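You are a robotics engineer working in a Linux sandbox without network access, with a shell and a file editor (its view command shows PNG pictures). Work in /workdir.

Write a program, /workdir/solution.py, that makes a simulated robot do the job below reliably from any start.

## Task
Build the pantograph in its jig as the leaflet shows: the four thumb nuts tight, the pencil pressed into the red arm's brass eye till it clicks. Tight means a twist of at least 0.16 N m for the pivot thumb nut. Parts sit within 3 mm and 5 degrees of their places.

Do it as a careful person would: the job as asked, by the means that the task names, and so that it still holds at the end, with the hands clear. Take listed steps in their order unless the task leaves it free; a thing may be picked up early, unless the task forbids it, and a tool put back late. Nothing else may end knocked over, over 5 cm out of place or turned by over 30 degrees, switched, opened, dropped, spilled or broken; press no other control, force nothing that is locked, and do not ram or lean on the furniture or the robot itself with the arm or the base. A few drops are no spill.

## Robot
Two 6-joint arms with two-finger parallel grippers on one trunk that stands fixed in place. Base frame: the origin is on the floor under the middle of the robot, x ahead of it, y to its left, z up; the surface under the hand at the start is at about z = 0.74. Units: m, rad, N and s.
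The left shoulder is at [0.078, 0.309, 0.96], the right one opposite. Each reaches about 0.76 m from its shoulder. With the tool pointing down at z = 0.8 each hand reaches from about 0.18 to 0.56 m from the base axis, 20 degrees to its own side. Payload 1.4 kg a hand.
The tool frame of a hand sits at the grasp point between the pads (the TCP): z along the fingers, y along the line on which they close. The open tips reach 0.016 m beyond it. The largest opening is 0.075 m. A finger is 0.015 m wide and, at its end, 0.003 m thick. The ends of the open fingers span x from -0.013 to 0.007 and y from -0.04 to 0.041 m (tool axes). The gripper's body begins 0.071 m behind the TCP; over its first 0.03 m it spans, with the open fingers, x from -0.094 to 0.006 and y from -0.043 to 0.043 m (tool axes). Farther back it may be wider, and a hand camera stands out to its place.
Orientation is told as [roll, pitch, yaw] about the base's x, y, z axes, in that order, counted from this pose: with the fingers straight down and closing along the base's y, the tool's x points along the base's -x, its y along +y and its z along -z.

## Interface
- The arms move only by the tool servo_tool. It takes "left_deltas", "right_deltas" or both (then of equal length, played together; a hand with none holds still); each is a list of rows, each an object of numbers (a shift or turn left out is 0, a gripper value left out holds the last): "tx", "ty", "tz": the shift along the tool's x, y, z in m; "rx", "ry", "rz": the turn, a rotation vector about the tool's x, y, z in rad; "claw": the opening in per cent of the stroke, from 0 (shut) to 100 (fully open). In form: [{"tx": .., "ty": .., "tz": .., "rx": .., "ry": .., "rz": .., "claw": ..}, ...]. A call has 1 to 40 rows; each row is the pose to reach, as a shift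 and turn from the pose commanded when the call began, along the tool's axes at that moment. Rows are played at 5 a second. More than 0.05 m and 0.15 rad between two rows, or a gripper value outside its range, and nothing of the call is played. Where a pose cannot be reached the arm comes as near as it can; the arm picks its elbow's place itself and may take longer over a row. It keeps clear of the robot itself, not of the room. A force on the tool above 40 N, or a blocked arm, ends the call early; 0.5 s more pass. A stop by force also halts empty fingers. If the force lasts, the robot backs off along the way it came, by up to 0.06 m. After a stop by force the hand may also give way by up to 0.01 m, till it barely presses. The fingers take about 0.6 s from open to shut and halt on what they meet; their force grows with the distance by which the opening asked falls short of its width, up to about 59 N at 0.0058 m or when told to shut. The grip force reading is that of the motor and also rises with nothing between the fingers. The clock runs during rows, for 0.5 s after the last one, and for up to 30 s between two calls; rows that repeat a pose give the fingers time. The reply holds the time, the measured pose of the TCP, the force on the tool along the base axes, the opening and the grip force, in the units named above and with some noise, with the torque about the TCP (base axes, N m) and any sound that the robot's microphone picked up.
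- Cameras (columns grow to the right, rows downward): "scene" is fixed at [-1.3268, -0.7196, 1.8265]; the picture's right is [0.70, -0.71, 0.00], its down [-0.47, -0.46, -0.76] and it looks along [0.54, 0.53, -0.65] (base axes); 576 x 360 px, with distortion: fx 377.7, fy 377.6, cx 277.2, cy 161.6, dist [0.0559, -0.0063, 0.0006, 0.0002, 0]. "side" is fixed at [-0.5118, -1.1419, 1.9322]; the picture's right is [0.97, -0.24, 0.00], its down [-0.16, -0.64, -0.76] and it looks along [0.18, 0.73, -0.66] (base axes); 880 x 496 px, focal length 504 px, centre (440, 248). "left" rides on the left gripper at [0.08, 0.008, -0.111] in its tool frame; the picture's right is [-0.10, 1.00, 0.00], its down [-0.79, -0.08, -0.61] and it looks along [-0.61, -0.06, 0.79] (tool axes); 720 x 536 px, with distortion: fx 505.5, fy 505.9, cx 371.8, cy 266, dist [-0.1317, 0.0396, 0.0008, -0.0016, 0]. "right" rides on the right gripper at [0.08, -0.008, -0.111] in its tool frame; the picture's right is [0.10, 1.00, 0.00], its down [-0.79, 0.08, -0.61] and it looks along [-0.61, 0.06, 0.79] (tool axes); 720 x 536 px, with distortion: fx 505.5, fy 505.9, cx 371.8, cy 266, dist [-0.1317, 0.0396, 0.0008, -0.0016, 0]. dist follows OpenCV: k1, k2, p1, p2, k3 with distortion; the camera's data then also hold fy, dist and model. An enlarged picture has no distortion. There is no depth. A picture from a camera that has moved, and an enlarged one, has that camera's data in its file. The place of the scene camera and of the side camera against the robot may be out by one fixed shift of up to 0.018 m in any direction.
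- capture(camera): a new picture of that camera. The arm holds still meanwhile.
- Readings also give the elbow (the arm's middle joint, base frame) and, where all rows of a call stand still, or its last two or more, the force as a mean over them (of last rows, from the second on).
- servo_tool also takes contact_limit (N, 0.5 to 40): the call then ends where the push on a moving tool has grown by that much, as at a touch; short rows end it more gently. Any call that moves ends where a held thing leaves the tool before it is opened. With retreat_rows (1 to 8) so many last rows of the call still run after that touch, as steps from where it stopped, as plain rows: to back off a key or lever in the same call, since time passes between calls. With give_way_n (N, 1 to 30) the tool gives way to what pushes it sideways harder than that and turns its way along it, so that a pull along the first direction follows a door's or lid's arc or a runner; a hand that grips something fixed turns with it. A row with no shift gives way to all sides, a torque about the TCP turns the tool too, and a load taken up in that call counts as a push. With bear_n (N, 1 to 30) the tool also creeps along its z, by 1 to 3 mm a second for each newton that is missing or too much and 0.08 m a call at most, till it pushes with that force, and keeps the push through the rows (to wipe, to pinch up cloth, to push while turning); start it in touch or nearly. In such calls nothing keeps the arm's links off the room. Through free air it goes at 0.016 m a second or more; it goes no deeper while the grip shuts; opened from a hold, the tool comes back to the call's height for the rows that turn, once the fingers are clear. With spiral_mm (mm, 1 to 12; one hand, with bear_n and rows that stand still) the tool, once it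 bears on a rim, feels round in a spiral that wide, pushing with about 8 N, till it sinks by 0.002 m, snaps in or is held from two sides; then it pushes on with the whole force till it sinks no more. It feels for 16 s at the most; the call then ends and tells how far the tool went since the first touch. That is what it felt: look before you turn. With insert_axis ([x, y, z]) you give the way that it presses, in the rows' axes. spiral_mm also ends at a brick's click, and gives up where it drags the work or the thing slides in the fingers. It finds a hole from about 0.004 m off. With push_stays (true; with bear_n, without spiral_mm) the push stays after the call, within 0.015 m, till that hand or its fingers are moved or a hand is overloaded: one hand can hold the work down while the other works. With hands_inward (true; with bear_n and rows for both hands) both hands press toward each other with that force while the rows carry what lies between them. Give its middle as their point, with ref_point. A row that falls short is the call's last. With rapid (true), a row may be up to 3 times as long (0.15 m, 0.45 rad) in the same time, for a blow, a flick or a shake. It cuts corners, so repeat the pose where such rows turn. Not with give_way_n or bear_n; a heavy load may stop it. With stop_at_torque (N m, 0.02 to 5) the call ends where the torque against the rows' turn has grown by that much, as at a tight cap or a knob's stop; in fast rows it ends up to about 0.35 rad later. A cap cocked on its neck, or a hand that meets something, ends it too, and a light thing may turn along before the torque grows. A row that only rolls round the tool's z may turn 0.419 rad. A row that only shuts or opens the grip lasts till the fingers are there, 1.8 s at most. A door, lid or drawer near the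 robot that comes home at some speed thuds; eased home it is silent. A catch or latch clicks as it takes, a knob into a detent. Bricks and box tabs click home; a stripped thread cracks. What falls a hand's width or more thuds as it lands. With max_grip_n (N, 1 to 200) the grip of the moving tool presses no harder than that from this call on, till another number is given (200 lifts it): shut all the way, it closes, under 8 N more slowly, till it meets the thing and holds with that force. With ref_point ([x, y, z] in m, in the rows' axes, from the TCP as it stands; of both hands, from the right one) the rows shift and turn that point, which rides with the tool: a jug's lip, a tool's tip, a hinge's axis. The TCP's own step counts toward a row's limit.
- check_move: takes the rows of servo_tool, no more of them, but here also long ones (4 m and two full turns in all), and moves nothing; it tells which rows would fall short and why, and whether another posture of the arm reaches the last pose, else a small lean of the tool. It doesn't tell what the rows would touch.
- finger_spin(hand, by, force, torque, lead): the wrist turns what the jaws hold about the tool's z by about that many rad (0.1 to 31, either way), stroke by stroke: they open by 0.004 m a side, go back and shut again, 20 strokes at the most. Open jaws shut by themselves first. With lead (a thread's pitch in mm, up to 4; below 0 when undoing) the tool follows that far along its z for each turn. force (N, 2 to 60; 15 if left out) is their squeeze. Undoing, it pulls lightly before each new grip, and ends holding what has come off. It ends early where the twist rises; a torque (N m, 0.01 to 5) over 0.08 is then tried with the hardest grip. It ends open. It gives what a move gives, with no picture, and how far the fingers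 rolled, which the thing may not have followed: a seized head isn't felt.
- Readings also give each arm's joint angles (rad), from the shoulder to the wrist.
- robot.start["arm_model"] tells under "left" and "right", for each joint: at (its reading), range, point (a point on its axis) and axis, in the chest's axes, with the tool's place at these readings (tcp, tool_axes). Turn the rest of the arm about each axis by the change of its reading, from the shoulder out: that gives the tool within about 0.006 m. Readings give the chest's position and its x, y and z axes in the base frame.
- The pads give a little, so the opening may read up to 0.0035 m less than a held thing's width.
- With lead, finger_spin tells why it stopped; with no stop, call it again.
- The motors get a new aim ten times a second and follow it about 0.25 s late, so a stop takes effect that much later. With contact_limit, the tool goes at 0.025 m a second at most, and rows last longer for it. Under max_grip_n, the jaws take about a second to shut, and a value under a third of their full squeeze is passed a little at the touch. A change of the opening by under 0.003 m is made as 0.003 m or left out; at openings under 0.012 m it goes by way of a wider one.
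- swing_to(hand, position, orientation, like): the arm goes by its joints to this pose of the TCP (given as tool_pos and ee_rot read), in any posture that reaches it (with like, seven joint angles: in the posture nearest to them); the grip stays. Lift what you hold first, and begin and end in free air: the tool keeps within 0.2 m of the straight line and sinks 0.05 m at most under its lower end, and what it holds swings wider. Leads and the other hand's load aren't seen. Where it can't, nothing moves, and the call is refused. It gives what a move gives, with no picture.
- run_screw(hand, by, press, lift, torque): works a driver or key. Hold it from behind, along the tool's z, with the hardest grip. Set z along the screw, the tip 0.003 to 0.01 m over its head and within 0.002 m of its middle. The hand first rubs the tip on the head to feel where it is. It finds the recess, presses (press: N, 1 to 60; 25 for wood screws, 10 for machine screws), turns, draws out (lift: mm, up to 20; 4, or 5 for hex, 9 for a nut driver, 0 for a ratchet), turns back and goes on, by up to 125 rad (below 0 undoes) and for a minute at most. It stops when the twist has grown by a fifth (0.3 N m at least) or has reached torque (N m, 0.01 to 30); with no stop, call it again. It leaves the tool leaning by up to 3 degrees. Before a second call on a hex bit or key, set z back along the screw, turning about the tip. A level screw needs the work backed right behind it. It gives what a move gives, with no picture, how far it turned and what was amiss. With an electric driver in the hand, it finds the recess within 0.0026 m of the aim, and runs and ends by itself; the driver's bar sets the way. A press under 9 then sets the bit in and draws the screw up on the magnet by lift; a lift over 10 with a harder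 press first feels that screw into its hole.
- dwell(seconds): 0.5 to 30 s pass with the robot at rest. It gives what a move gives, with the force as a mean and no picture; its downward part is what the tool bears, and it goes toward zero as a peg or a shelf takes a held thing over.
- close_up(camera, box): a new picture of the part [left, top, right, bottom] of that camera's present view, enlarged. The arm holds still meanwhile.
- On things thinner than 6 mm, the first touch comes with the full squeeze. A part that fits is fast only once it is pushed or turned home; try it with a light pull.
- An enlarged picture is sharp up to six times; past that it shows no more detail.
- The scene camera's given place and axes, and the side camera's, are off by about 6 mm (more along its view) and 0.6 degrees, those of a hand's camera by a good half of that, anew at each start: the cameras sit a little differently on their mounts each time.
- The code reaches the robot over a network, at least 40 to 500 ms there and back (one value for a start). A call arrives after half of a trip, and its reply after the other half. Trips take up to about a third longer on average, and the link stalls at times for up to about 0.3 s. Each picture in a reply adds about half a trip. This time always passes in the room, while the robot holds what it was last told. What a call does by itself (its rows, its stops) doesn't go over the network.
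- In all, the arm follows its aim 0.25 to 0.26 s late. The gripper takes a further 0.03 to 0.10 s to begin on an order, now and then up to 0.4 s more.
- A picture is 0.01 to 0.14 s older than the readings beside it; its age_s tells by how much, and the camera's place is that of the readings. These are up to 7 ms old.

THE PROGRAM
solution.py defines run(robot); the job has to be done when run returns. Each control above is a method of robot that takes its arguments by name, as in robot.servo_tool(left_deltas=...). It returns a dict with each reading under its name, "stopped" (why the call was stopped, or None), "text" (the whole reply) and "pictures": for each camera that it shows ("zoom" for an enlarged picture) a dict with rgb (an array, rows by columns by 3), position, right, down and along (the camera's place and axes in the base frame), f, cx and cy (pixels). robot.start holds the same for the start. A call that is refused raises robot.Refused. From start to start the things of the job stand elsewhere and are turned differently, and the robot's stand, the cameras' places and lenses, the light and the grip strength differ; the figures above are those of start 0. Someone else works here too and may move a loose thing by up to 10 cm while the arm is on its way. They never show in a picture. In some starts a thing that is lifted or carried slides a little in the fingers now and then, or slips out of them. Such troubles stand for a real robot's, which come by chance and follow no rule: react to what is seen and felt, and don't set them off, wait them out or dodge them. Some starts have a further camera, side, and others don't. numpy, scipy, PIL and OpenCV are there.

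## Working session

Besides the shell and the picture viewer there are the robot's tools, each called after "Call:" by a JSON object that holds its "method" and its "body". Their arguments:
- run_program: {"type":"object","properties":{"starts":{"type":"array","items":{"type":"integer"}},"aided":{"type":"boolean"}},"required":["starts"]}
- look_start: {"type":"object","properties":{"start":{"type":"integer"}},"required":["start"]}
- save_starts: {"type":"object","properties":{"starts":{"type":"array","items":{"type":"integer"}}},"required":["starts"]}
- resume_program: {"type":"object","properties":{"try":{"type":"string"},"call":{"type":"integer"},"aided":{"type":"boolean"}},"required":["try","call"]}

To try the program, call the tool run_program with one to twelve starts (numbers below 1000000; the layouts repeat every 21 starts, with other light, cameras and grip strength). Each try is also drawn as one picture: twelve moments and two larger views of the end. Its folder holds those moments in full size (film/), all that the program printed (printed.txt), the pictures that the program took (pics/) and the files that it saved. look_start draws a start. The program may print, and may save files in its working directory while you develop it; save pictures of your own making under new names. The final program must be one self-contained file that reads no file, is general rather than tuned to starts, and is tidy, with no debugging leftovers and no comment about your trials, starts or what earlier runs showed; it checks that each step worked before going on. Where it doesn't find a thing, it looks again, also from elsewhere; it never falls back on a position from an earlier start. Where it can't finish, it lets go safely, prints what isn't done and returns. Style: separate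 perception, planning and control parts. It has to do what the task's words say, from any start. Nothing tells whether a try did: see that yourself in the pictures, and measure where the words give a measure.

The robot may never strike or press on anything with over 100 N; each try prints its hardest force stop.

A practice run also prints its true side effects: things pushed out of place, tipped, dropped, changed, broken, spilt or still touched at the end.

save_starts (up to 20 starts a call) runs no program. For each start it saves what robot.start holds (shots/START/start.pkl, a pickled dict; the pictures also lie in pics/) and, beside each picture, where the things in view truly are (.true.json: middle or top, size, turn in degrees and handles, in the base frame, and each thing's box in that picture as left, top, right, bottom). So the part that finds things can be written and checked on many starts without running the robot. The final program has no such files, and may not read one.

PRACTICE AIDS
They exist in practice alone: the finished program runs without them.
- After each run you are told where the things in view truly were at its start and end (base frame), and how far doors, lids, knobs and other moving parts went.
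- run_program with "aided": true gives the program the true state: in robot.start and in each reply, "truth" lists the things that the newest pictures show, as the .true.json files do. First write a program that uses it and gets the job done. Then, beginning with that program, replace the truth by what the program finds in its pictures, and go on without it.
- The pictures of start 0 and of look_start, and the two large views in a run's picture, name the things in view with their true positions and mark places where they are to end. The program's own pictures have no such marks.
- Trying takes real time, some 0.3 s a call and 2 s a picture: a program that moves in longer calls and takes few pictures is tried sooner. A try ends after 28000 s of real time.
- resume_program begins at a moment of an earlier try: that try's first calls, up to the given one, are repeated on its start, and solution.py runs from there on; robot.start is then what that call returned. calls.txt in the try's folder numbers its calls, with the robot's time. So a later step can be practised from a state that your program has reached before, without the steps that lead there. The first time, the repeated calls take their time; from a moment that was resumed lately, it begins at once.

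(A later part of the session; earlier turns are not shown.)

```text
                                                                                                                                                                                                                                                                                                                                                                                                                                                                                                                                                                                                                                                                                                                                                                                                                                                                                                                                                                                                                                                                                                                                                                                                                                                                                                                                                                                                                                                                                                                                                                                                                                                                                                                                                                                                                                                                                                                                                                                                                                                                                                                                                                                                                                                                                                                                                                                                                           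                                                                                                                                RESULT 2019s {'upper link': 1} undone []

start 97: the program ran to its end; ended at 1485 s after 703 calls; force stops 0; side effects: none; picture: runs/058_start97/film.png
truly, at the start (base frame, m): pivot post middle [0.295, 0.211, 0.767], turned 26.0 degrees; tracer post middle [0.62, 0.128, 0.749], turned 130.0 degrees; pivot post middle [0.324, -0.029, 0.767], turned 92.0 degrees; pivot post middle [0.438, -0.023, 0.767], turned 64.0 degrees; anchor block middle [0.292, 0.03, 0.763], turned 148.0 degrees; anchor arm middle [0.49, 0.489, 0.759], turned 180.0 degrees; link arm middle [0.49, 0.529, 0.759], turned 180.0 degrees; pencil arm middle [0.491, 0.569, 0.759], turned 180.0 degrees; link arm middle [0.491, 0.609, 0.759], turned 180.0 degrees; pivot thumb nut middle [0.272, -0.049, 0.747], turned 65.0 degrees; pivot thumb nut middle [0.367, -0.03, 0.747], turned -177.0 degrees; pivot thumb nut middle [0.5, -0.014, 0.747], turned 59.0 degrees; pivot thumb nut middle [0.64, -0.041, 0.747], turned 72.0 degrees; pantograph pencil middle [0.401, -0.101, 0.783], turned -119.0 degrees; pencil stand middle [0.401, -0.101, 0.762], turned -119.0 degrees; arm rest middle [0.49, 0.549, 0.748], turned -90.0 degrees
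truly, at the end (base frame, m): pivot post middle [0.45, 0.14, 0.771], turned 88.0 degrees; tracer post middle [0.343, 0.23, 0.771], turned -92.0 degrees; pivot post middle [0.45, 0.32, 0.771], turned 178.0 degrees; pivot post middle [0.557, 0.23, 0.771], turned 90.0 degrees; anchor block middle [0.343, 0.41, 0.767], turned -180.0 degrees; anchor arm middle [0.45, 0.32, 0.777], turned 140.0 degrees; link arm middle [0.396, 0.275, 0.783], turned -140.0 degrees; pencil arm middle [0.45, 0.14, 0.783], turned -140.0 degrees; link arm middle [0.397, 0.185, 0.777], turned 140.0 degrees; pivot thumb nut middle [0.45, 0.32, 0.793], turned 27.0 degrees; pivot thumb nut middle [0.557, 0.23, 0.793], turned -158.0 degrees; pivot thumb nut middle [0.45, 0.14, 0.793], turned 61.0 degrees; pivot thumb nut middle [0.343, 0.23, 0.793], turned 67.0 degrees; pantograph pencil middle [0.343, 0.05, 0.786], turned -90.0 degrees; arm rest middle [0.49, 0.549, 0.748], turned -90.0 degrees
                                                                                                                                                                                                                                                                                                                                                                                                                                                                                                                                                                                                                                                                                                                                                                                                                                                                                                                                                                                                                                                                                                                                                                                                                                                                                                                                                                                                                                                                         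                                                                                                                                                                                                                                                                                                                                                                                                                                                                                                                                                                                                                                                                                                                                                                                                                                                                                                                                                                                                                                                                                                 RESULT 1485s {} undone []

start 94: the program ran to its end; ended at 1480 s after 826 calls; force stops 0; side effects: none; picture: runs/058_start94/film.png
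truly, at the start (base frame, m): pivot post middle [0.78, -0.371, 0.767], turned -22.0 degrees; tracer post middle [0.697, 0.041, 0.749], turned -76.0 degrees; pivot post middle [0.516, -0.224, 0.767], turned -85.0 degrees; pivot post middle [0.419, -0.369, 0.767], turned 92.0 degrees; anchor block middle [0.338, -0.303, 0.763], turned 96.0 degrees; anchor arm middle [0.519, 0.315, 0.759], turned -165.0 degrees; link arm middle [0.508, 0.353, 0.759], turned -165.0 degrees; pencil arm middle [0.498, 0.392, 0.759], turned -165.0 degrees; link arm middle [0.488, 0.431, 0.759], turned -165.0 degrees; pivot thumb nut middle [0.672, -0.148, 0.747], turned 137.0 degrees; pivot thumb nut middle [0.367, -0.376, 0.747], turned 158.0 degrees; pivot thumb nut middle [0.344, -0.145, 0.747], turned 52.0 degrees; pivot thumb nut middle [0.347, -0.246, 0.747], turned -165.0 degrees; pantograph pencil middle [0.42, -0.277, 0.783], turned -63.0 degrees; pencil stand middle [0.42, -0.277, 0.762], turned -63.0 degrees; arm rest middle [0.503, 0.373, 0.748], turned -75.0 degrees
truly, at the end (base frame, m): pivot post middle [0.5, -0.06, 0.771], turned 0.0 degrees; tracer post middle [0.392, 0.03, 0.771], turned 0.0 degrees; pivot post middle [0.5, 0.12, 0.771], turned -90.0 degrees; pivot post middle [0.607, 0.03, 0.771], turned 90.0 degrees; anchor block middle [0.392, 0.21, 0.767], turned -180.0 degrees; anchor arm middle [0.499, 0.12, 0.777], turned 140.0 degrees; link arm middle [0.512, 0.277, 0.749], turned -169.0 degrees; pencil arm middle [0.499, -0.06, 0.783], turned -140.0 degrees; link arm middle [0.446, -0.015, 0.777], turned 140.0 degrees; pivot thumb nut middle [0.672, -0.148, 0.747], turned 137.0 degrees; pivot thumb nut middle [0.367, -0.376, 0.747], turned 158.0 degrees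; pivot thumb nut middle [0.344, -0.145, 0.747], turned 52.0 degrees; pivot thumb nut middle [0.347, -0.246, 0.747], turned -165.0 degrees; pantograph pencil middle [0.42, -0.277, 0.783], turned -63.0 degrees; brass thumb nut middle [0.405, 0.61, 0.747], turned -90.0 degrees; side upright middle [0.51, 0.635, 0.845], turned -90.0 degrees
                                                                                                                                                                                                                                                                                                                                                                                                                                                                                                                                                                                                                                                                                                                                                                                                                                                                                                                                                                                                                                                                                                                                                                                                                                                                                                                                                                                                                                                                                                                                                                                                                                                                                                                                                                                                                                                                                                                                                                                                                                                                                                                                            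                                                                                                                                                                                                                                                                             RESULT 1480s {'upper link': 6} undone ['upper link', 'far nut', 'left nut', 'right nut', 'tracer nut', 'pencil', 'far joint', 'left joint', 'right joint', 'tracer joint']

start 95: the program ran to its end; ended at 1892 s after 989 calls; force stops 0; side effects: none; picture: runs/058_start95/film.png
truly, at the start (base frame, m): pivot post middle [0.637, -0.311, 0.767], turned 28.0 degrees; tracer post middle [0.403, -0.407, 0.749], turned 107.0 degrees; pivot post middle [0.547, -0.3, 0.767], turned -58.0 degrees; pivot post middle [0.607, -0.354, 0.767], turned -5.0 degrees; anchor block middle [0.378, -0.344, 0.763], turned 76.0 degrees; anchor arm middle [0.457, 0.206, 0.759], turned -165.0 degrees; link arm middle [0.447, 0.244, 0.759], turned -165.0 degrees; pencil arm middle [0.436, 0.283, 0.759], turned -165.0 degrees; link arm middle [0.425, 0.321, 0.759], turned -165.0 degrees; pivot thumb nut middle [0.653, -0.107, 0.747], turned -59.0 degrees; pivot thumb nut middle [0.311, -0.425, 0.747], turned 75.0 degrees; pivot thumb nut middle [0.66, -0.461, 0.747], turned -64.0 degrees; pivot thumb nut middle [0.454, -0.313, 0.747], turned 153.0 degrees; pantograph pencil middle [0.41, -0.518, 0.783], turned -75.0 degrees; side upright middle [0.46, 0.535, 0.845], turned -90.0 degrees; brass thumb nut middle [0.355, 0.51, 0.747], turned -90.0 degrees
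truly, at the end (base frame, m): pivot post middle [0.45, 0.02, 0.771], turned -2.0 degrees; tracer post middle [0.343, -0.07, 0.771], turned 88.0 degrees; pivot post middle [0.45, -0.16, 0.771], turned -2.0 degrees; pivot post middle [0.557, -0.07, 0.771], turned -1.0 degrees; anchor block middle [0.342, 0.11, 0.767], turned 180.0 degrees; anchor arm middle [0.45, 0.02, 0.777], turned 140.0 degrees; link arm middle [0.396, -0.115, 0.777], turned 140.0 degrees; pencil arm middle [0.45, -0.161, 0.783], turned -140.0 degrees; link arm middle [0.396, -0.025, 0.783], turned -140.0 degrees; pivot thumb nut middle [0.343, -0.07, 0.793], turned -87.0 degrees; pivot thumb nut middle [0.557, -0.07, 0.793], turned 123.0 degrees; pivot thumb nut middle [0.45, -0.16, 0.793], turned -72.0 degrees; pivot thumb nut middle [0.45, 0.02, 0.793], turned 87.0 degrees; pantograph pencil middle [0.342, -0.25, 0.786], turned -45.0 degrees; side upright middle [0.46, 0.535, 0.845], turned -90.0 degrees; brass thumb nut middle [0.355, 0.51, 0.747], turned -90.0 degrees
                                                                                                                                                                                                                                                                                                                                                                                                                                                                                                                                                                                                                                                                                                                                                                                                                                                                                                                                                                                                                                                                                                                                                                                                                                                                                                                                                                                         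                                                                                                                                                                                                                                                                                                                                                                                                                                                                                                                                                                                                                                                                                                                                                                                                                                                                                                                                                                                                                                                                                                                                                                   RESULT 1892s {'right nut': 2} undone []

start 96: the program ran to its end; ended at 1519 s after 786 calls; force stops 0; side effects: none; picture: runs/058_start96/film.png
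truly, at the start (base frame, m): pivot post middle [0.767, -0.308, 0.767], turned 129.0 degrees; tracer post middle [0.448, -0.417, 0.749], turned 22.0 degrees; pivot post middle [0.381, -0.317, 0.767], turned 100.0 degrees; pivot post middle [0.485, -0.479, 0.767], turned 120.0 degrees; anchor block middle [0.331, -0.045, 0.763], turned 68.0 degrees; anchor arm middle [0.468, 0.269, 0.759], turned 169.0 degrees; link arm middle [0.475, 0.309, 0.759], turned 169.0 degrees; pencil arm middle [0.482, 0.348, 0.759], turned 169.0 degrees; link arm middle [0.489, 0.387, 0.759], turned 169.0 degrees; pivot thumb nut middle [0.736, -0.242, 0.747], turned -97.0 degrees; pivot thumb nut middle [0.333, -0.364, 0.747], turned -48.0 degrees; pivot thumb nut middle [0.36, -0.269, 0.747], turned -162.0 degrees; pivot thumb nut middle [0.363, -0.448, 0.747], turned -165.0 degrees; pantograph pencil middle [0.429, -0.475, 0.783], turned -93.0 degrees; arm rest middle [0.478, 0.328, 0.748], turned -101.0 degrees; brass thumb nut middle [0.405, 0.56, 0.747], turned -90.0 degrees
truly, at the end (base frame, m): pivot post middle [0.5, -0.11, 0.771], turned 178.0 degrees; tracer post middle [0.393, -0.02, 0.771], turned -2.0 degrees; pivot post middle [0.607, -0.02, 0.771], turned 90.0 degrees; pivot post middle [0.5, 0.07, 0.771], turned 179.0 degrees; anchor block middle [0.393, 0.16, 0.767], turned 90.0 degrees; anchor arm middle [0.5, 0.069, 0.777], turned 140.0 degrees; link arm middle [0.447, -0.065, 0.777], turned 140.0 degrees; pencil arm middle [0.5, -0.11, 0.783], turned -140.0 degrees; link arm middle [0.447, 0.025, 0.783], turned -140.0 degrees; pivot thumb nut middle [0.393, -0.02, 0.793], turned -109.0 degrees; pivot thumb nut middle [0.5, -0.11, 0.793], turned 7.0 degrees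; pivot thumb nut middle [0.5, 0.07, 0.793], turned 151.0 degrees; pivot thumb nut middle [0.607, -0.02, 0.793], turned -138.0 degrees; pantograph pencil middle [0.393, -0.2, 0.786], turned -45.0 degrees; pencil stand middle [0.428, -0.474, 0.762], turned -92.0 degrees; side upright middle [0.51, 0.585, 0.845], turned -90.0 degrees
                                                                                                                                                                                                                                                                                                                                                                                                                                                                                                                                                                                                                                                                                                                                                                                                                                                                                                                                                                                                                                                                                                                                                                                                                                                                                                                                                                                                                                                                                                                                                                                                                                                                                                                                                                                                                                                                                                                                                                                                                                                                                                                                                  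                                                                                                                                                                                                                                                                                                                                                                                                          RESULT 1520s {'right nut': 1} undone []

start 98: the program ran to its end; ended at 1890 s after 909 calls; force stops 0; side effects: none; picture: runs/058_start98/film.png
truly, at the start (base frame, m): pivot post middle [0.571, -0.171, 0.749], turned -6.0 degrees; tracer post middle [0.449, -0.206, 0.749], turned -156.0 degrees; pivot post middle [0.649, -0.06, 0.767], turned 32.0 degrees; pivot post middle [0.466, -0.302, 0.767], turned 149.0 degrees; anchor block middle [0.647, -0.35, 0.763], turned -44.0 degrees; anchor arm middle [0.456, 0.368, 0.759], turned 155.0 degrees; link arm middle [0.473, 0.404, 0.759], turned 155.0 degrees; pencil arm middle [0.49, 0.441, 0.759], turned 155.0 degrees; link arm middle [0.507, 0.477, 0.759], turned 155.0 degrees; pivot thumb nut middle [0.402, -0.309, 0.747], turned 32.0 degrees; pivot thumb nut middle [0.322, -0.177, 0.747], turned -136.0 degrees; pivot thumb nut middle [0.465, -0.178, 0.747], turned -89.0 degrees; pivot thumb nut middle [0.444, -0.361, 0.747], turned -55.0 degrees; pantograph pencil middle [0.574, -0.37, 0.783], turned -71.0 degrees; arm rest middle [0.481, 0.422, 0.748], turned -115.0 degrees; post holder middle [0.565, -0.255, 0.749], turned -90.0 degrees
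truly, at the end (base frame, m): pivot post middle [0.5, -0.01, 0.771], turned 88.0 degrees; tracer post middle [0.393, 0.08, 0.771], turned -2.0 degrees; pivot post middle [0.5, 0.17, 0.771], turned 88.0 degrees; pivot post middle [0.607, 0.08, 0.771], turned 180.0 degrees; anchor block middle [0.393, 0.26, 0.767], turned 90.0 degrees; anchor arm middle [0.5, 0.169, 0.777], turned 140.0 degrees; link arm middle [0.447, 0.125, 0.783], turned -140.0 degrees; pencil arm middle [0.5, -0.01, 0.783], turned -140.0 degrees; link arm middle [0.447, 0.035, 0.777], turned 140.0 degrees; pivot thumb nut middle [0.5, 0.17, 0.793], turned 35.0 degrees; pivot thumb nut middle [0.607, 0.08, 0.793], turned -121.0 degrees; pivot thumb nut middle [0.393, 0.08, 0.793], turned -88.0 degrees; pivot thumb nut middle [0.5, -0.01, 0.793], turned -50.0 degrees; pantograph pencil middle [0.392, -0.1, 0.786], turned -30.0 degrees; arm rest middle [0.481, 0.422, 0.748], turned -115.0 degrees; brass thumb nut middle [0.405, 0.66, 0.747], turned -90.0 degrees
                                                                                                                                                                                                                                                                                                                                                                                                                                                                                                                                                                                                                                                                                                                                                                                                                                                                                                                                                                                                                                                                                                                                                                                                                                                                                                                                                                                                       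                                                                                                                                                                                                                                                                                                                                                                                                                                                                                                                                                                                                                                                                                                                                                                                                                                                                                                                                                                                                                                                                                                                                           RESULT 1890s {'anchor': 2, 'tracer': 2} undone []

start 99: the program ran to its end; ended at 2478 s after 1152 calls; force stops 0; side effects: none; picture: runs/058_start99/film.png
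truly, at the start (base frame, m): pivot post middle [0.594, -0.315, 0.767], turned -171.0 degrees; tracer post middle [0.508, -0.157, 0.749], turned -19.0 degrees; pivot post middle [0.518, -0.123, 0.767], turned 115.0 degrees; pivot post middle [0.43, -0.225, 0.767], turned 42.0 degrees; anchor block middle [0.376, 0.023, 0.763], turned -146.0 degrees; anchor arm middle [0.492, 0.425, 0.759], turned -158.0 degrees; link arm middle [0.478, 0.462, 0.759], turned -158.0 degrees; pencil arm middle [0.463, 0.499, 0.759], turned -158.0 degrees; link arm middle [0.448, 0.536, 0.759], turned -158.0 degrees; pivot thumb nut middle [0.625, -0.121, 0.747], turned -177.0 degrees; pivot thumb nut middle [0.389, -0.141, 0.747], turned -46.0 degrees; pivot thumb nut middle [0.382, -0.32, 0.747], turned -51.0 degrees; pivot thumb nut middle [0.473, -0.164, 0.747], turned -112.0 degrees; pantograph pencil middle [0.495, -0.265, 0.783], turned -55.0 degrees; arm rest middle [0.47, 0.48, 0.748], turned -68.0 degrees; brass thumb nut middle [0.455, 0.71, 0.747], turned -90.0 degrees
truly, at the end (base frame, m): pivot post middle [0.55, 0.04, 0.771], turned -180.0 degrees; tracer post middle [0.443, 0.13, 0.771], turned -2.0 degrees; pivot post middle [0.657, 0.13, 0.771], turned 180.0 degrees; pivot post middle [0.55, 0.22, 0.771], turned 88.0 degrees; anchor block middle [0.442, 0.309, 0.767], turned -90.0 degrees; anchor arm middle [0.55, 0.22, 0.777], turned 140.0 degrees; link arm middle [0.496, 0.175, 0.783], turned -140.0 degrees; pencil arm middle [0.55, 0.039, 0.783], turned -140.0 degrees; link arm middle [0.497, 0.085, 0.777], turned 140.0 degrees; pivot thumb nut middle [0.443, 0.13, 0.793], turned 164.0 degrees; pivot thumb nut middle [0.657, 0.13, 0.793], turned -62.0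 degrees; pivot thumb nut middle [0.55, 0.04, 0.793], turned -51.0 degrees; pivot thumb nut middle [0.55, 0.22, 0.793], turned -129.0 degrees; pantograph pencil middle [0.444, -0.051, 0.786], turned -28.0 degrees; arm rest middle [0.47, 0.48, 0.748], turned -68.0 degrees; pencil stand middle [0.496, -0.265, 0.762], turned -55.0 degrees
                                                                                                                                                                                                                                                                                                                                                                                                                                                                                                                                                                                                                                                                                                                                                                                                                                                                                                                                                                                                                                                                                                                                                                                                                                                                                                                                                                                                                                                                                                                                                                                                                                                                                                                                                                                                                                                                                                                                                                                                                                                                                                                                              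                                                                                                                                                                                                                                                                                                                                                                                                   RESULT 2478s {'far': 1, 'yellow arm': 3} undone []

start 100: the program ran to its end; ended at 1914 s after 982 calls; force stops 0; side effects: none; picture: runs/058_start100/film.png
truly, at the start (base frame, m): pivot post middle [0.698, -0.228, 0.767], turned 150.0 degrees; tracer post middle [0.492, -0.327, 0.749], turned 33.0 degrees; pivot post middle [0.371, -0.276, 0.767], turned 12.0 degrees; pivot post middle [0.45, -0.2, 0.767], turned 124.0 degrees; anchor block middle [0.328, 0.027, 0.763], turned 15.0 degrees; anchor arm middle [0.548, 0.398, 0.759], turned -151.0 degrees; link arm middle [0.529, 0.433, 0.759], turned -151.0 degrees; pencil arm middle [0.51, 0.468, 0.759], turned -151.0 degrees; link arm middle [0.491, 0.503, 0.759], turned -151.0 degrees; pivot thumb nut middle [0.427, -0.348, 0.747], turned 132.0 degrees; pivot thumb nut middle [0.347, -0.374, 0.747], turned -159.0 degrees; pivot thumb nut middle [0.363, -0.226, 0.747], turned -111.0 degrees; pivot thumb nut middle [0.559, -0.339, 0.747], turned -57.0 degrees; pantograph pencil middle [0.438, -0.276, 0.783], turned -112.0 degrees; pencil stand middle [0.438, -0.276, 0.762], turned -112.0 degrees; arm rest middle [0.519, 0.45, 0.748], turned -61.0 degrees
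truly, at the end (base frame, m): pivot post middle [0.5, -0.01, 0.771], turned 178.0 degrees; tracer post middle [0.393, 0.08, 0.771], turned -2.0 degrees; pivot post middle [0.5, 0.17, 0.771], turned 88.0 degrees; pivot post middle [0.608, 0.08, 0.771], turned 179.0 degrees; anchor block middle [0.393, 0.26, 0.767], turned 0.0 degrees; anchor arm middle [0.5, 0.17, 0.777], turned 140.0 degrees; link arm middle [0.446, 0.035, 0.777], turned 140.0 degrees; pencil arm middle [0.499, -0.01, 0.783], turned -140.0 degrees; link arm middle [0.446, 0.125, 0.783], turned -140.0 degrees; pivot thumb nut middle [0.5, 0.17, 0.793], turned 98.0 degrees; pivot thumb nut middle [0.5, -0.01, 0.793], turned -124.0 degrees; pivot thumb nut middle [0.608, 0.08, 0.793], turned -109.0 degrees; pivot thumb nut middle [0.393, 0.08, 0.793], turned -32.0 degrees; pantograph pencil middle [0.391, -0.099, 0.786], turned -90.0 degrees; pencil stand middle [0.438, -0.276, 0.762], turned -112.0 degrees; arm rest middle [0.519, 0.45, 0.748], turned -61.0 degrees
                                                                                                                                                                                                                                                                                                                                                                                                                                                                                                                                                                                                                                                                                                                                                                                                                                                                                                                                                                                                                                                                                                                                                                                                                                                                                                                                                                                                     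                                                                                                                                                                                                                                                                                                                                                                                                                                                                                                                                                                                                                                                                                                                                                                                                                                                                                                                                                                                                                                                                                                                                                      RESULT 1914s {'upper link': 1} undone []
```

```bash
cd /workdir; grep -a -n -E "^[a-z]+( [a-z]+)?: |CRASH" runs/058_start*/printed.txt | sed 's/runs.058_start//; s/.printed.txt//' | cut -c1-170; sed -n '/STEP left/,$p' runs/058_start111/printed.txt | grep -a -v -E "RESULT|^\[ck" | cut -c1-170 | head -150
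```

```text
100:121:upper link: the link arm does not go over its studs
107:17:left: the pivot post is not where it was
107:44:right: the fingers closed to 0.0000 m on the pivot post
107:52:right: the right arm was stopped: stopped in row 6 (right hand): the held thing left the tool; the commanded pose is now the measured one
107:61:right: the right arm was stopped: stopped in row 1 (right hand): the held thing left the tool; the commanded pose is now the measured one
107:69:right: the fingers closed to 0.0000 m on the pivot post
107:107:tracer: the fingers closed to 0.0000 m on the tracer post
107:116:tracer: the tracer post is not where it was
109:203:far joint: the right arm was stopped: stopped in row 9 (right hand): the arm was blocked (hand on something outside); the commanded pose is now the measured one
111:18:left: the pivot post is not where it was
111:46:right: no pivot post is found
111:55:right: no pivot post is found
111:65:right: no pivot post is found
111:73:right: no pivot post is found
111:82:right: no pivot post is found
111:91:right: no pivot post is found
112:56:tracer: the right arm was stopped: stopped in row 8 (right hand): the held thing left the tool; the commanded pose is now the measured one
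112:141:left nut: the right arm was stopped: stopped in row 5 (right hand): the held thing left the tool; the commanded pose is now the measured one
113:132:upper link: the link arm does not go over its studs
94:109:upper link: the left arm was stopped: stopped in row 6 (left hand): the held thing left the tool; the commanded pose is now the measured one
94:120:upper link: no link arm is found
94:129:upper link: no link arm is found
94:137:upper link: no link arm is found
94:151:upper link: no link arm is found
94:159:upper link: no link arm is found
95:186:right nut: the nut is not on its stud
95:207:right nut: the nut is not on its stud
96:133:right nut: the thumb nut is not where it was
98:41:anchor: the right arm was stopped: stopped in row 9 (right hand): the arm was blocked; the commanded pose is now the measured one
98:43:anchor: the right arm was stopped: stopped in row 5 (right hand): the arm was blocked; the commanded pose is now the measured one
98:45:tracer: the right arm was stopped: stopped in row 5 (right hand): the arm was blocked; the commanded pose is now the measured one
98:47:tracer: the right arm was stopped: stopped in row 5 (right hand): the arm was blocked; the commanded pose is now the measured one
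99:9:far: the pivot post does not go into its socket
99:69:yellow arm: the left arm was stopped: stopped in row 11 (left hand): the held thing left the tool; the commanded pose is now the measured one
99:118:yellow arm: no anchor arm is found
99:157:yellow arm: the anchor arm is not where it was
[62 112s] STEP left
[67 124s]  pick pivot post 0.48 right final 5.6 0.006  [700 -58 789] L59 y27 -> [531 121 793] L58 y33 
[70 131s]   nofix
[70 131s]   measure pivot post 0.47 61 [-0.7  0.3  1.3] [702.8 -55.9 741.3] yaw -8 tilt 1.0
left: the pivot post is not where it was
[70 131s] REGROUP [('right', None, 0.0178)]
[71 134s] STEP left
[82 151s]   occupant None
[87 166s]  pick pivot post 0.58 right final 8.0 0.006  [695 -60 789] L58 y29 -> [531 121 793] L58 y33 
[90 173s]   nofix
[90 173s]   measure pivot post 0.61 58 [ 0.   2.1 -1.8] [698.3 -56.4 738.1] yaw 96 tilt 2.8
[105 194s]   hold 0.81 58 [-7.7  0.8  3.8] [8.5 0.5 5.5] 0.0042
[108 196s]   hold 0.89 55 [-7.3  0.8  2.9] [ 8.4 -0.8  5.4] 0.0042
[110 203s]   work [116.5  99.1  -8.3] tilt 0.2 [-0.1, 1.4, 5.9] 
[113 206s]   seated pivot post 0.89 50 [ 0.3  0.7 -0.5]
[113 206s] STEP right
[116 212s]  pick anchor block 0.8 right RELAY 1.5 0.006  [ 744 -322  786] L54 y-4 -> [ 744 -322  786] L54 y-4 
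[119 222s]   nofix
[119 222s]   measure anchor block 0.91 121 [ 1.8 -1.1 -0.8] [ 751.1 -324.   738.6] yaw 72 tilt 0.5
[126 230s]  drag pivot post 0.72 right [717 -48 792] L60 y-79 -> [ 704 -190  799] L43 y-86 lying
[128 239s]   nofix
[128 239s]   measure pivot post 0.76 74 [ 3.8  0.1 -0.2] [713.6  -8.9 748.3] yaw -46 tilt 89.1
[136 260s]   nofix
[137 260s]   hold 0.82 148 [0.9 0.  1.3] [-0.5  1.7 -0.2] 0.0048
[138 264s]   work [ 296.8 -368.6    3.6] tilt 0.6 [-0.6, -0.3, -0.7] 
[143 285s]  inspect: not seen pivot post [ 711.3 -167.5  748.6] False
[143 285s] seek [ 711.3 -167.5  748.6]
[149 302s] seek [545.2 -57.1 744. ]
[155 314s] survey
[179 372s]   nofix
right: no pivot post is found
[213 456s] REGROUP [('left', None, 0.0744)]
[213 456s] STEP right
[224 472s]   occupant None
[224 472s] seek [ 711.3 -167.5  748.6]
[230 489s] seek [545.2 -57.1 744. ]
[236 503s] survey
[282 614s]   nofix
right: no pivot post is found
[294 645s] REGROUP [('left', None, 0.075)]
[294 645s] STEP right
[305 662s]   occupant None
[305 662s] seek [ 711.3 -167.5  748.6]
[311 678s] seek [545.2 -57.1 744. ]
[317 693s] survey
[323 706s]   nofix
[359 796s]   nofix
right: no pivot post is found
[375 834s] REGROUP [('left', None, 0.075)]
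[375 834s] STEP right
[386 851s]   occupant None
[386 851s] seek [ 711.3 -167.5  748.6]
[392 867s] seek [545.2 -57.1 744. ]
[398 880s] survey
right: no pivot post is found
[456 1024s] REGROUP [('left', None, 0.075)]
[456 1024s] STEP right
[467 1040s]   occupant None
[467 1040s] seek [ 711.3 -167.5  748.6]
[473 1056s] seek [545.2 -57.1 744. ]
[479 1070s] survey
[485 1082s]   nofix
right: no pivot post is found
[537 1205s] REGROUP [('left', None, 0.0746)]
[537 1205s] STEP right
[548 1221s]   occupant None
[548 1221s] seek [ 711.3 -167.5  748.6]
[554 1234s] seek [545.2 -57.1 744. ]
[560 1246s] survey
[566 1258s]   nofix
right: no pivot post is found
```

```bash
cd /workdir; ls src dev | head -80; wc -l src/*.py; cat dev/h.py
```

```text
dev:
an1.py
an2.py
an3.py
b1.py
b2.py
base0.py
body.pkl
build.py
c1.py
c2.py
c3.py
c4.py
c5.py
cal1.pkl
cal1.py
cal2.py
cal3.py
cal4.py
cal5.py
cov.py
d1.py
d2.py
d3.py
dbg.py
dg.py
dg2.py
dims.py
ed.py
f1.py
f2.py
f3.py
f4.py
feas.py
fix
geo.py
h.py
h1.py
h2.py
h3.py
h4.py
h5.py
h6.py
h7.py
h8.py
h9.py
harness_solution.py
j1.py
j2.py
j3.py
jig1.pkl
jigfit0.py
jigfit1.py
k0.py
k1.py
k2.py
k3.py
k4.py
k5.py
k6.py
kin0.py
lay.py
lg.py
lg2.py
lib.py
lint.py
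m1.py
md.py
mo.py
mp.py
n1.py
n2.py
nb.py
nb2.py
nz.py
nz2.py
nz3.py
p1.py
p2.py
p3.py
   149 src/10_geometry.py
   160 src/15_shapes.py
   100 src/20_things.py
   109 src/25_robot.py
   181 src/30_vision.py
    76 src/35_jig.py
   258 src/40_parts.py
    75 src/45_calibration.py
   294 src/50_scene.py
    65 src/60_terrain.py
   105 src/62_grasps.py
   312 src/64_planner.py
   238 src/70_arm.py
   288 src/80_worker.py
   187 src/85_skills.py
   330 src/90_job.py
  2927 total
import sys; sys.path.insert(0,'/workdir/dev')
sys.dont_write_bytecode=True
import panto
from panto import *
import traceback
exec(open('/workdir/dev/dbg.py').read())
class Spy:
    def __init__(s,robot,n=0):
        s.r=robot; s.n=n; s.npic=0; s.start=robot.start; s.Refused=robot.Refused; s.log=[]; s.clock=0; s.truth=robot.start.get('truth')
    def __getattr__(s,name):
        if name.startswith('__'): raise AttributeError(name)
        f=getattr(s.r,name)
        def call(**kw):
            r=f(**kw); s.n+=1; s.npic+=name in('capture','close_up')
            s.clock=r.get('clock',s.clock); s.truth=r.get('truth',s.truth)
            s.log.append((s.n,name,kw,{k:v for k,v in r.items() if k!='pictures'}))
            return r
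        return call
def checkpoint(w,label):
    spy=w.arms[0].robot
    for a in w.arms: a.robot=None
    pickle.dump((spy.n,w),open(f'ck_{label}.pkl','wb'))
    for a in w.arms: a.robot=spy
    print(f'[ck {label} call {spy.n} t={spy.clock:.0f}]')
def restore(robot,path):
    n,w=pickle.load(open(path,'rb'))
    spy=Spy(robot,n)
    for a in w.arms: a.robot=spy; a.__dict__.setdefault('clicked',False); a.__dict__.setdefault('in_step',True)
    return spy,w
def savelog(spy): pickle.dump(spy.log,open('log.pkl','wb'))
def mm(v): return np.round(np.array(v)*1000,1)
def describe(T):
    return f'{mm(T[:3,3])} yaw {np.degrees(heading(T[:3,0])):.0f} tilt {np.degrees(np.arccos(np.clip(T[2,2],-1,1))):.1f}'
def tooldesc(T):
    return f'{mm(T[:3,3])} lean {np.degrees(np.arccos(np.clip(-T[2,2],-1,1))):.0f} yaw {np.degrees(heading(T[:3,1]))-90:.0f}'
def seat_pose(S,name): return S.jig@pose(SEAT[name]-Z*JIG_THICKNESS)
def near_truth(spy,kind,p):
    ts=[t for t in (spy.truth or []) if kind in t['name']]
    return min(ts,key=lambda t:norm(np.array(t['centre'])-p)) if ts else None
def tr(spy,kind,p):
    t=near_truth(spy,kind,p)
    return t and (t['centre'],t['yaw'],t['tilt'],t['foot_top_z'])
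def extra(r):
    return ' | '.join(l for l in r['text'].split('\n') if not any(l.startswith(k) for k in('left_','right_','chest','clock','right joints','left joints','stops so far')))
def choose(w,kind,goal):
    ms=[(plan_move(w.scene,w.arms,t,goal),t) for t in w.scene.loose(kind)]
    ms=[x for x in ms if x[0]]
    return min(ms,key=lambda x:x[0].cost)
def say(step,t,m):
    print(step.name,m.arm.name,'final' if m.final else 'RELAY',round(m.cost,1),m.grasp.width,tooldesc(t.pose@m.grasp.tool),'->',tooldesc(m.goal@m.grasp.tool))
def heldpic(arm):
    tp=tool_picture(arm,arm.last_picture); return draw(tp,[(shown(tp,arm.held.shape,arm.hold),(0,0,255))])
def seenpic(w,arm,t):
    p=w.scene.view(arm,arm.last_picture); return draw(p,[(shown(p,t.shape,t.pose),(0,0,255))])
def small(ims,n,name,k=0.5): montage([cv2.resize(i,None,fx=k,fy=k,interpolation=cv2.INTER_AREA) for i in ims],n,name)
def get(w,step,ims):
    for k in range(3):
        try: return get1(w,step,ims)
        except Trouble as e:
            print('TROUBLE',e)
            for a in w.arms:
                if not a.parked: a.move(shifted(a.pose,Z*0.04))
def get1(w,step,ims):
    goal=w.scene.jig@step.place
    while True:
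        m,t=choose(w,step.kind,goal); w.inspect(m.arm,t,t.pose@m.grasp.tool)
        m,t=choose(w,step.kind,goal); say(step,t,m); arm=m.arm
        ex=w.examine
        def spyex(arm,t):
            try: ex(arm,t)
            finally: ims.append(seenpic(w,arm,t)); print(' seen',describe(t.pose))
        w.examine=spyex
        try: w.pick(t,m)
        finally: del w.examine
        fit=w.carry(arm,m.goal,0.04); ims.append(heldpic(arm))
        print(' held',arm.opening,round(fit.support,2),fit.count,mm(to_twist(arm.hold@m.grasp.tool)))
        if m.final: return m,t
        w.lay_down(arm,m.goal); w.let_go(arm)
def trace(w,spy):
    """Prints what the skills do."""
    import functools
    def wrapm(cls,name,after):
        f=getattr(cls,name)
        if hasattr(f,'orig'): f=f.orig
        def g(self,*a,**k):
            r=f(self,*a,**k); after(self,r,*a); return r
        g.orig=f; setattr(cls,name,g)
    def pre(): return f'[{spy.n} {spy.clock:.0f}s]'
    wrapm(Worker,'check_hold',lambda s,fit,arm:print(pre(),'  hold',round(fit.support,2),fit.count,mm(to_twist(arm.hold@arm.grasp.tool)),arm.opening))
    def worked(arm,r,stages,point,*a):
        T=arm.load; print(pre(),'  work',mm(apply(inv(w.scene.jig),apply(T,point))),'tilt',round(np.degrees(np.arccos(np.clip(T[2,2],-1,1))),1),spy.log[-1][3][arm.name+'_contact_force'],extra(spy.log[-1][3]))
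    wrapm(Arm,'work',worked)
    def ran(arm,r,*a):
        kw=spy.log[-1][2]; rep=spy.log[-1][3]
        if kw.get('max_grip_n')==TURNING_GRIP: print(pre(),'  stroke',arm.twist,arm.opening,rep[arm.name+'_contact_force'],extra(rep))
        elif extra(rep): print(pre(),'  note',extra(rep))
    wrapm(Arm,'run',ran)
def short(T): return f'{np.round(T[:3,3]*1000).astype(int)} L{np.degrees(np.arccos(np.clip(-T[2,2],-1,1))):.0f} y{np.degrees(wrap(heading(T[:3,1])-np.pi/2)):.0f}'
def watch(job,spy,pics=True):
    """Logs what the job does, saves checkpoints and overlay pictures."""
    def pre(): return f'[{spy.n} {spy.clock:.0f}s]'
    def wrapm(cls,name,before=None,after=None):
        f=getattr(cls,name); f=getattr(f,'orig',f)
        def g(self,*a,**k):
            if before: before(self,*a)
            try: r=f(self,*a,**k)
            except Exception as e:
                if not isinstance(e,(Trouble,spy.Refused)) and not getattr(e,'told',0): e.told=1; print('CRASH'); traceback.print_exc(file=sys.stdout)
                raise
            if after: after(self,r,*a)
            return r
        g.orig=f; setattr(cls,name,g)
    def wrapf(name,after):
        f=getattr(panto,name); f=getattr(f,'orig',f)
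        def g(*a,**k):
            r=f(*a,**k); after(r,*a); return r
        g.orig=f; setattr(panto,name,g)
    os.makedirs('o',exist_ok=True)
    def save(tag,im): cv2.imwrite(f'o/{spy.n:04d}_{tag}.jpg',im)
    def ck(self,step):
        checkpoint(self,f'{spy.n}')
        print(pre(),'STEP',step.name,flush=True); savelog(spy)
    wrapm(Job,'perform',ck)
    wrapm(Job,'regroup',lambda s,step:print(pre(),'REGROUP',[(a.name,a.held and a.held.kind,a.opening) for a in s.arms if not a.parked]))
    wrapm(Worker,'prepare',None,lambda s,r:print(pre(),'prepared',describe(s.scene.jig),[(t.kind[:8],round(t.score,2),*np.round(t.middle[:2]*100).astype(int).tolist()) for t in s.scene.things]))
    wrapm(Worker,'survey',lambda s,*a:print(pre(),'survey'))
    wrapm(Worker,'seek',lambda s,k,p,e:print(pre(),'seek',mm(p)))
    wrapm(Worker,'inspect',None,lambda s,r,arm,t,*a:None if t in r else print(pre(),' inspect: not seen',t.kind,mm(t.middle),t in s.scene.things))
    wrapm(Worker,'pick',lambda s,t,m:print(pre(),' pick',t.kind,round(t.score,2),m.arm.name,'final' if m.final else 'RELAY',round(m.cost,1),m.grasp.width,'rough'*m.grasp.rough,short(t.pose@m.grasp.tool),'->',m.goal is not None and short(m.goal@m.grasp.tool),'lying'*int(t.pose[2,2]<0.9)))
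    wrapm(Worker,'press',lambda s,p,*a:print(pre(),' press',mm(apply(inv(s.scene.jig),p))))
    wrapm(Worker,'drag',lambda s,t,p:print(pre(),' drag',t.kind,round(t.score,2),p.press.arm.name,short(p.tools[0]),'->',short(p.tools[-1]),'lying'*int(t.pose[2,2]<0.9)))
    wrapm(Worker,'lean_on',None,lambda s,r,p,*a:print(pre(),'  leaning',p.arm.name,mm(apply(inv(s.scene.jig),apply(p.arm.pose,p.tip))),spy.log[-1][3][p.arm.name+'_contact_force']))
    wrapm(Scene,'locate_hand',None,lambda s,r,arm,pic:None if r else print(pre(),'  nofix'))
    def measured(s,fit,pic,mat,t):
        if fit is None: print(pre(),'  measure hidden'); save('meas',draw(pic,[(shown(pic,t.shape,t.pose),(0,0,255))])); return
        print(pre(),'  measure',t.kind,round(fit.support,2),fit.count,mm(fit.pose[:3,3]-t.pose[:3,3]),describe(fit.pose))
        save('meas',draw(pic,[(shown(pic,t.shape,fit.pose),(0,0,255))]))
    wrapm(Scene,'measure',None,measured)
    def seated(s,fit,pic,t,T):
        print(pre(),'  seated',t.kind,round(fit.support,2),fit.count,mm(apply(fit.pose,t.shape.middle)-apply(T,t.shape.middle)))
        save('seat',draw(pic,[(shown(pic,t.shape,fit.pose),(0,0,255))]))
    wrapm(Scene,'measure_seated',None,seated)
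    def occupied(s,peg,arm,pics,probe):
        print(pre(),'  occupant',peg and describe(inv(s.jig)@peg.pose))
        if peg: save('occ',draw(pics[-1],[(shown(pics[-1],peg.shape,peg.pose),(0,0,255))]))
    wrapm(Scene,'occupant',None,occupied)
    def held(fit,arm,data):
        d=to_twist(fit.pose@arm.grasp.tool)
        print(pre(),'  hold',round(fit.support,2),fit.count,mm(d[:3]),np.round(np.degrees(d[3:]),1),arm.opening)
        tp=tool_picture(arm,data); save('hold',draw(tp,[(shown(tp,arm.held.shape,fit.pose),(0,0,255))]))
    wrapf('locate_held',held)
    def worked(arm,r,stages,point,*a):
        T=arm.load; print(pre(),'  work',mm(apply(inv(job.scene.jig),apply(T,point))),'tilt',round(np.degrees(np.arccos(np.clip(T[2,2],-1,1))),1),spy.log[-1][3][arm.name+'_contact_force'],extra(spy.log[-1][3]))
    wrapm(Arm,'work',None,worked)
    strokes=[]
    def ran(arm,r,*a):
        rep=spy.log[-1][3]
        if extra(rep): print(pre(),'  note',extra(rep)[:200])
    wrapm(Arm,'run',None,ran)
    wrapf('plan_strokes',lambda p,*a:(strokes.clear(),print(pre(),' strokes',p and (p.arm.name,np.round(np.degrees(p[2:]))))))
    tw=getattr(Fitter.twist,'orig',Fitter.twist)
    def twist(arm,stroke,pad):
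        n=len(spy.log); r=tw(arm,stroke,pad); rep=spy.log[n][3]
        strokes.append(f"{rep[arm.name+'_ft_torque'][2]:.2f}"+(f'!{np.linalg.norm(stroke-arm.q,axis=1).argmin()}/{len(stroke)}' if r else ''))
        if r and extra(rep).count('|'): print(pre(),'  note',extra(rep)[:250])
        return r
    twist.orig=tw; Fitter.twist=staticmethod(twist)
    ic=getattr(Fitter.is_caught,'orig',Fitter.is_caught)
    def caught(arm):
        st,way,mv,seen=arm.load,ahead_of(arm),arm.move,[]
        def move(*a,**k):
            mv(*a,**k); d=(arm.load-st)[:3,3]; seen.append((mm([d@way,d@np.cross(Z,way),d[2]]),spy.log[-1][3][arm.name+'_contact_force']))
        arm.move=move
        try: r=ic(arm)
        finally: del arm.move
        print(pre(),'  nudge',r,'from z',mm(st[2,3]-job.scene.jig[2,3]),*seen[0]); return r
    caught.orig=ic; Fitter.is_caught=staticmethod(caught)
    tg=getattr(Fitter.tighten,'orig',Fitter.tighten)
    def tighten(s,*a):
        try: return tg(s,*a)
        finally: print(pre(),'  twists',' '.join(strokes))
    tighten.orig=tg; Fitter.tighten=tighten
def dump_cases(job,spy):
    """Saves the state at each perception call, to be run again offline."""
    import zlib
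    os.makedirs('cases',exist_ok=True)
    def put(tag,pic,**kw):
        saved=[(a.robot,a.last_picture) for a in job.arms]
        for a in job.arms: a.robot=a.last_picture=None
        d=dict(kw,job=job,n=spy.n,npic=spy.npic,tag=tag,pose=pic and pic.pose,hidden=pic and pic.hidden)
        open(f'cases/{spy.n:04d}_{tag}.z','wb').write(zlib.compress(pickle.dumps(d),1))
        for a,(r,l) in zip(job.arms,saved): a.robot,a.last_picture=r,l
    def hook(cls,name,f):
        g=getattr(cls,name)
        def h(*a,**k): f(*a,**k); return g(*a,**k)
        h.orig=getattr(g,'orig',g); setattr(cls,name,h)
    hook(Scene,'search',lambda s,arm,pic,kinds,*a,**k:put('search',pic,arm=arm,kinds=tuple(kinds),caller=sys._getframe(2).f_code.co_name))
    hook(Scene,'measure',lambda s,pic,mat,t:put('measure',pic,thing=t,T=t.pose))
    hook(Scene,'measure_seated',lambda s,pic,t,T,*a,**k:put('seated',pic,thing=t,T=T))
    hook(panto,'locate_held',lambda arm,data:put('held',None,arm=arm))
def case(run,n,tag=''):
    import zlib,types
    f=n if isinstance(n,str) else glob.glob(f'/workdir/runs/{run}/cases/{n:04d}_{tag}*.z')[0]
    c=types.SimpleNamespace(**pickle.loads(zlib.decompress(open(f,'rb').read())))
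    c.run=run; c.data=load_pic(pic_files(run)[c.npic-1]); c.scene=c.job.scene
    if c.pose is not None: c.pic=Picture(c.data,c.pose); c.pic.hidden=c.hidden
    return c
def pic_files(run): return sorted((f for f in glob.glob(f'/workdir/runs/{run}/pics/*.png') if not os.path.basename(f).startswith('000_')),key=lambda f:int(os.path.basename(f).split('_')[0]))
def load_pic(f):
    d=json.load(open(f[:-4]+'.json')); d['rgb']=cv2.imread(f)[...,::-1].copy(); return d
def play(robot,path=None,until=None,most=None):
    if most: panto.MOST_FAILURES=most
    if path:
        spy,job=restore(robot,path); job.__dict__.setdefault('misses',0)
    else:
        spy=Spy(robot); job=Job(spy)
    watch(job,spy); dump_cases(job,spy)
    if until:
        ns=Job.next_step
        Job.next_step=lambda s:None if until in s.done else ns(s)
    try:
        job.build(); job.withdraw()
    except Exception:
        traceback.print_exc(file=sys.stdout)
    savelog(spy)
    out=sys.stdout
    print(' '*6000+'RESULT',f'{spy.clock:.0f}s',dict(job.failures),'undone',[s.name for g in LEAFLET for s in g if s.name not in job.done])
def peek_drag():
    """Takes pictures before and after the stroke of a drag."""
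    dr=Worker.drag
    def drag(self,thing,plan):
        arm=plan.press.arm; run=Arm.run
        def spyrun(a,route,*x,**k):
            if k.get('forces') is not None:
                p=self.scene.view(a,a.picture()); print('  touch at',mm(apply(a.pose,plan.press.tip)-thing.middle),np.round(a.q,3))
                cv2.imwrite(f'o/{a.robot.n:04d}_touch.jpg',draw(p,[(shown(p,thing.shape,thing.pose),(0,0,255))]))
                run(a,route,*x,**k)
                p=self.scene.view(a,a.picture()); cv2.imwrite(f'o/{a.robot.n:04d}_after.jpg',draw(p,[]))
            else: run(a,route,*x,**k)
        Arm.run=spyrun
        try: dr(self,thing,plan)
        finally: Arm.run=run
    Worker.drag=drag
```

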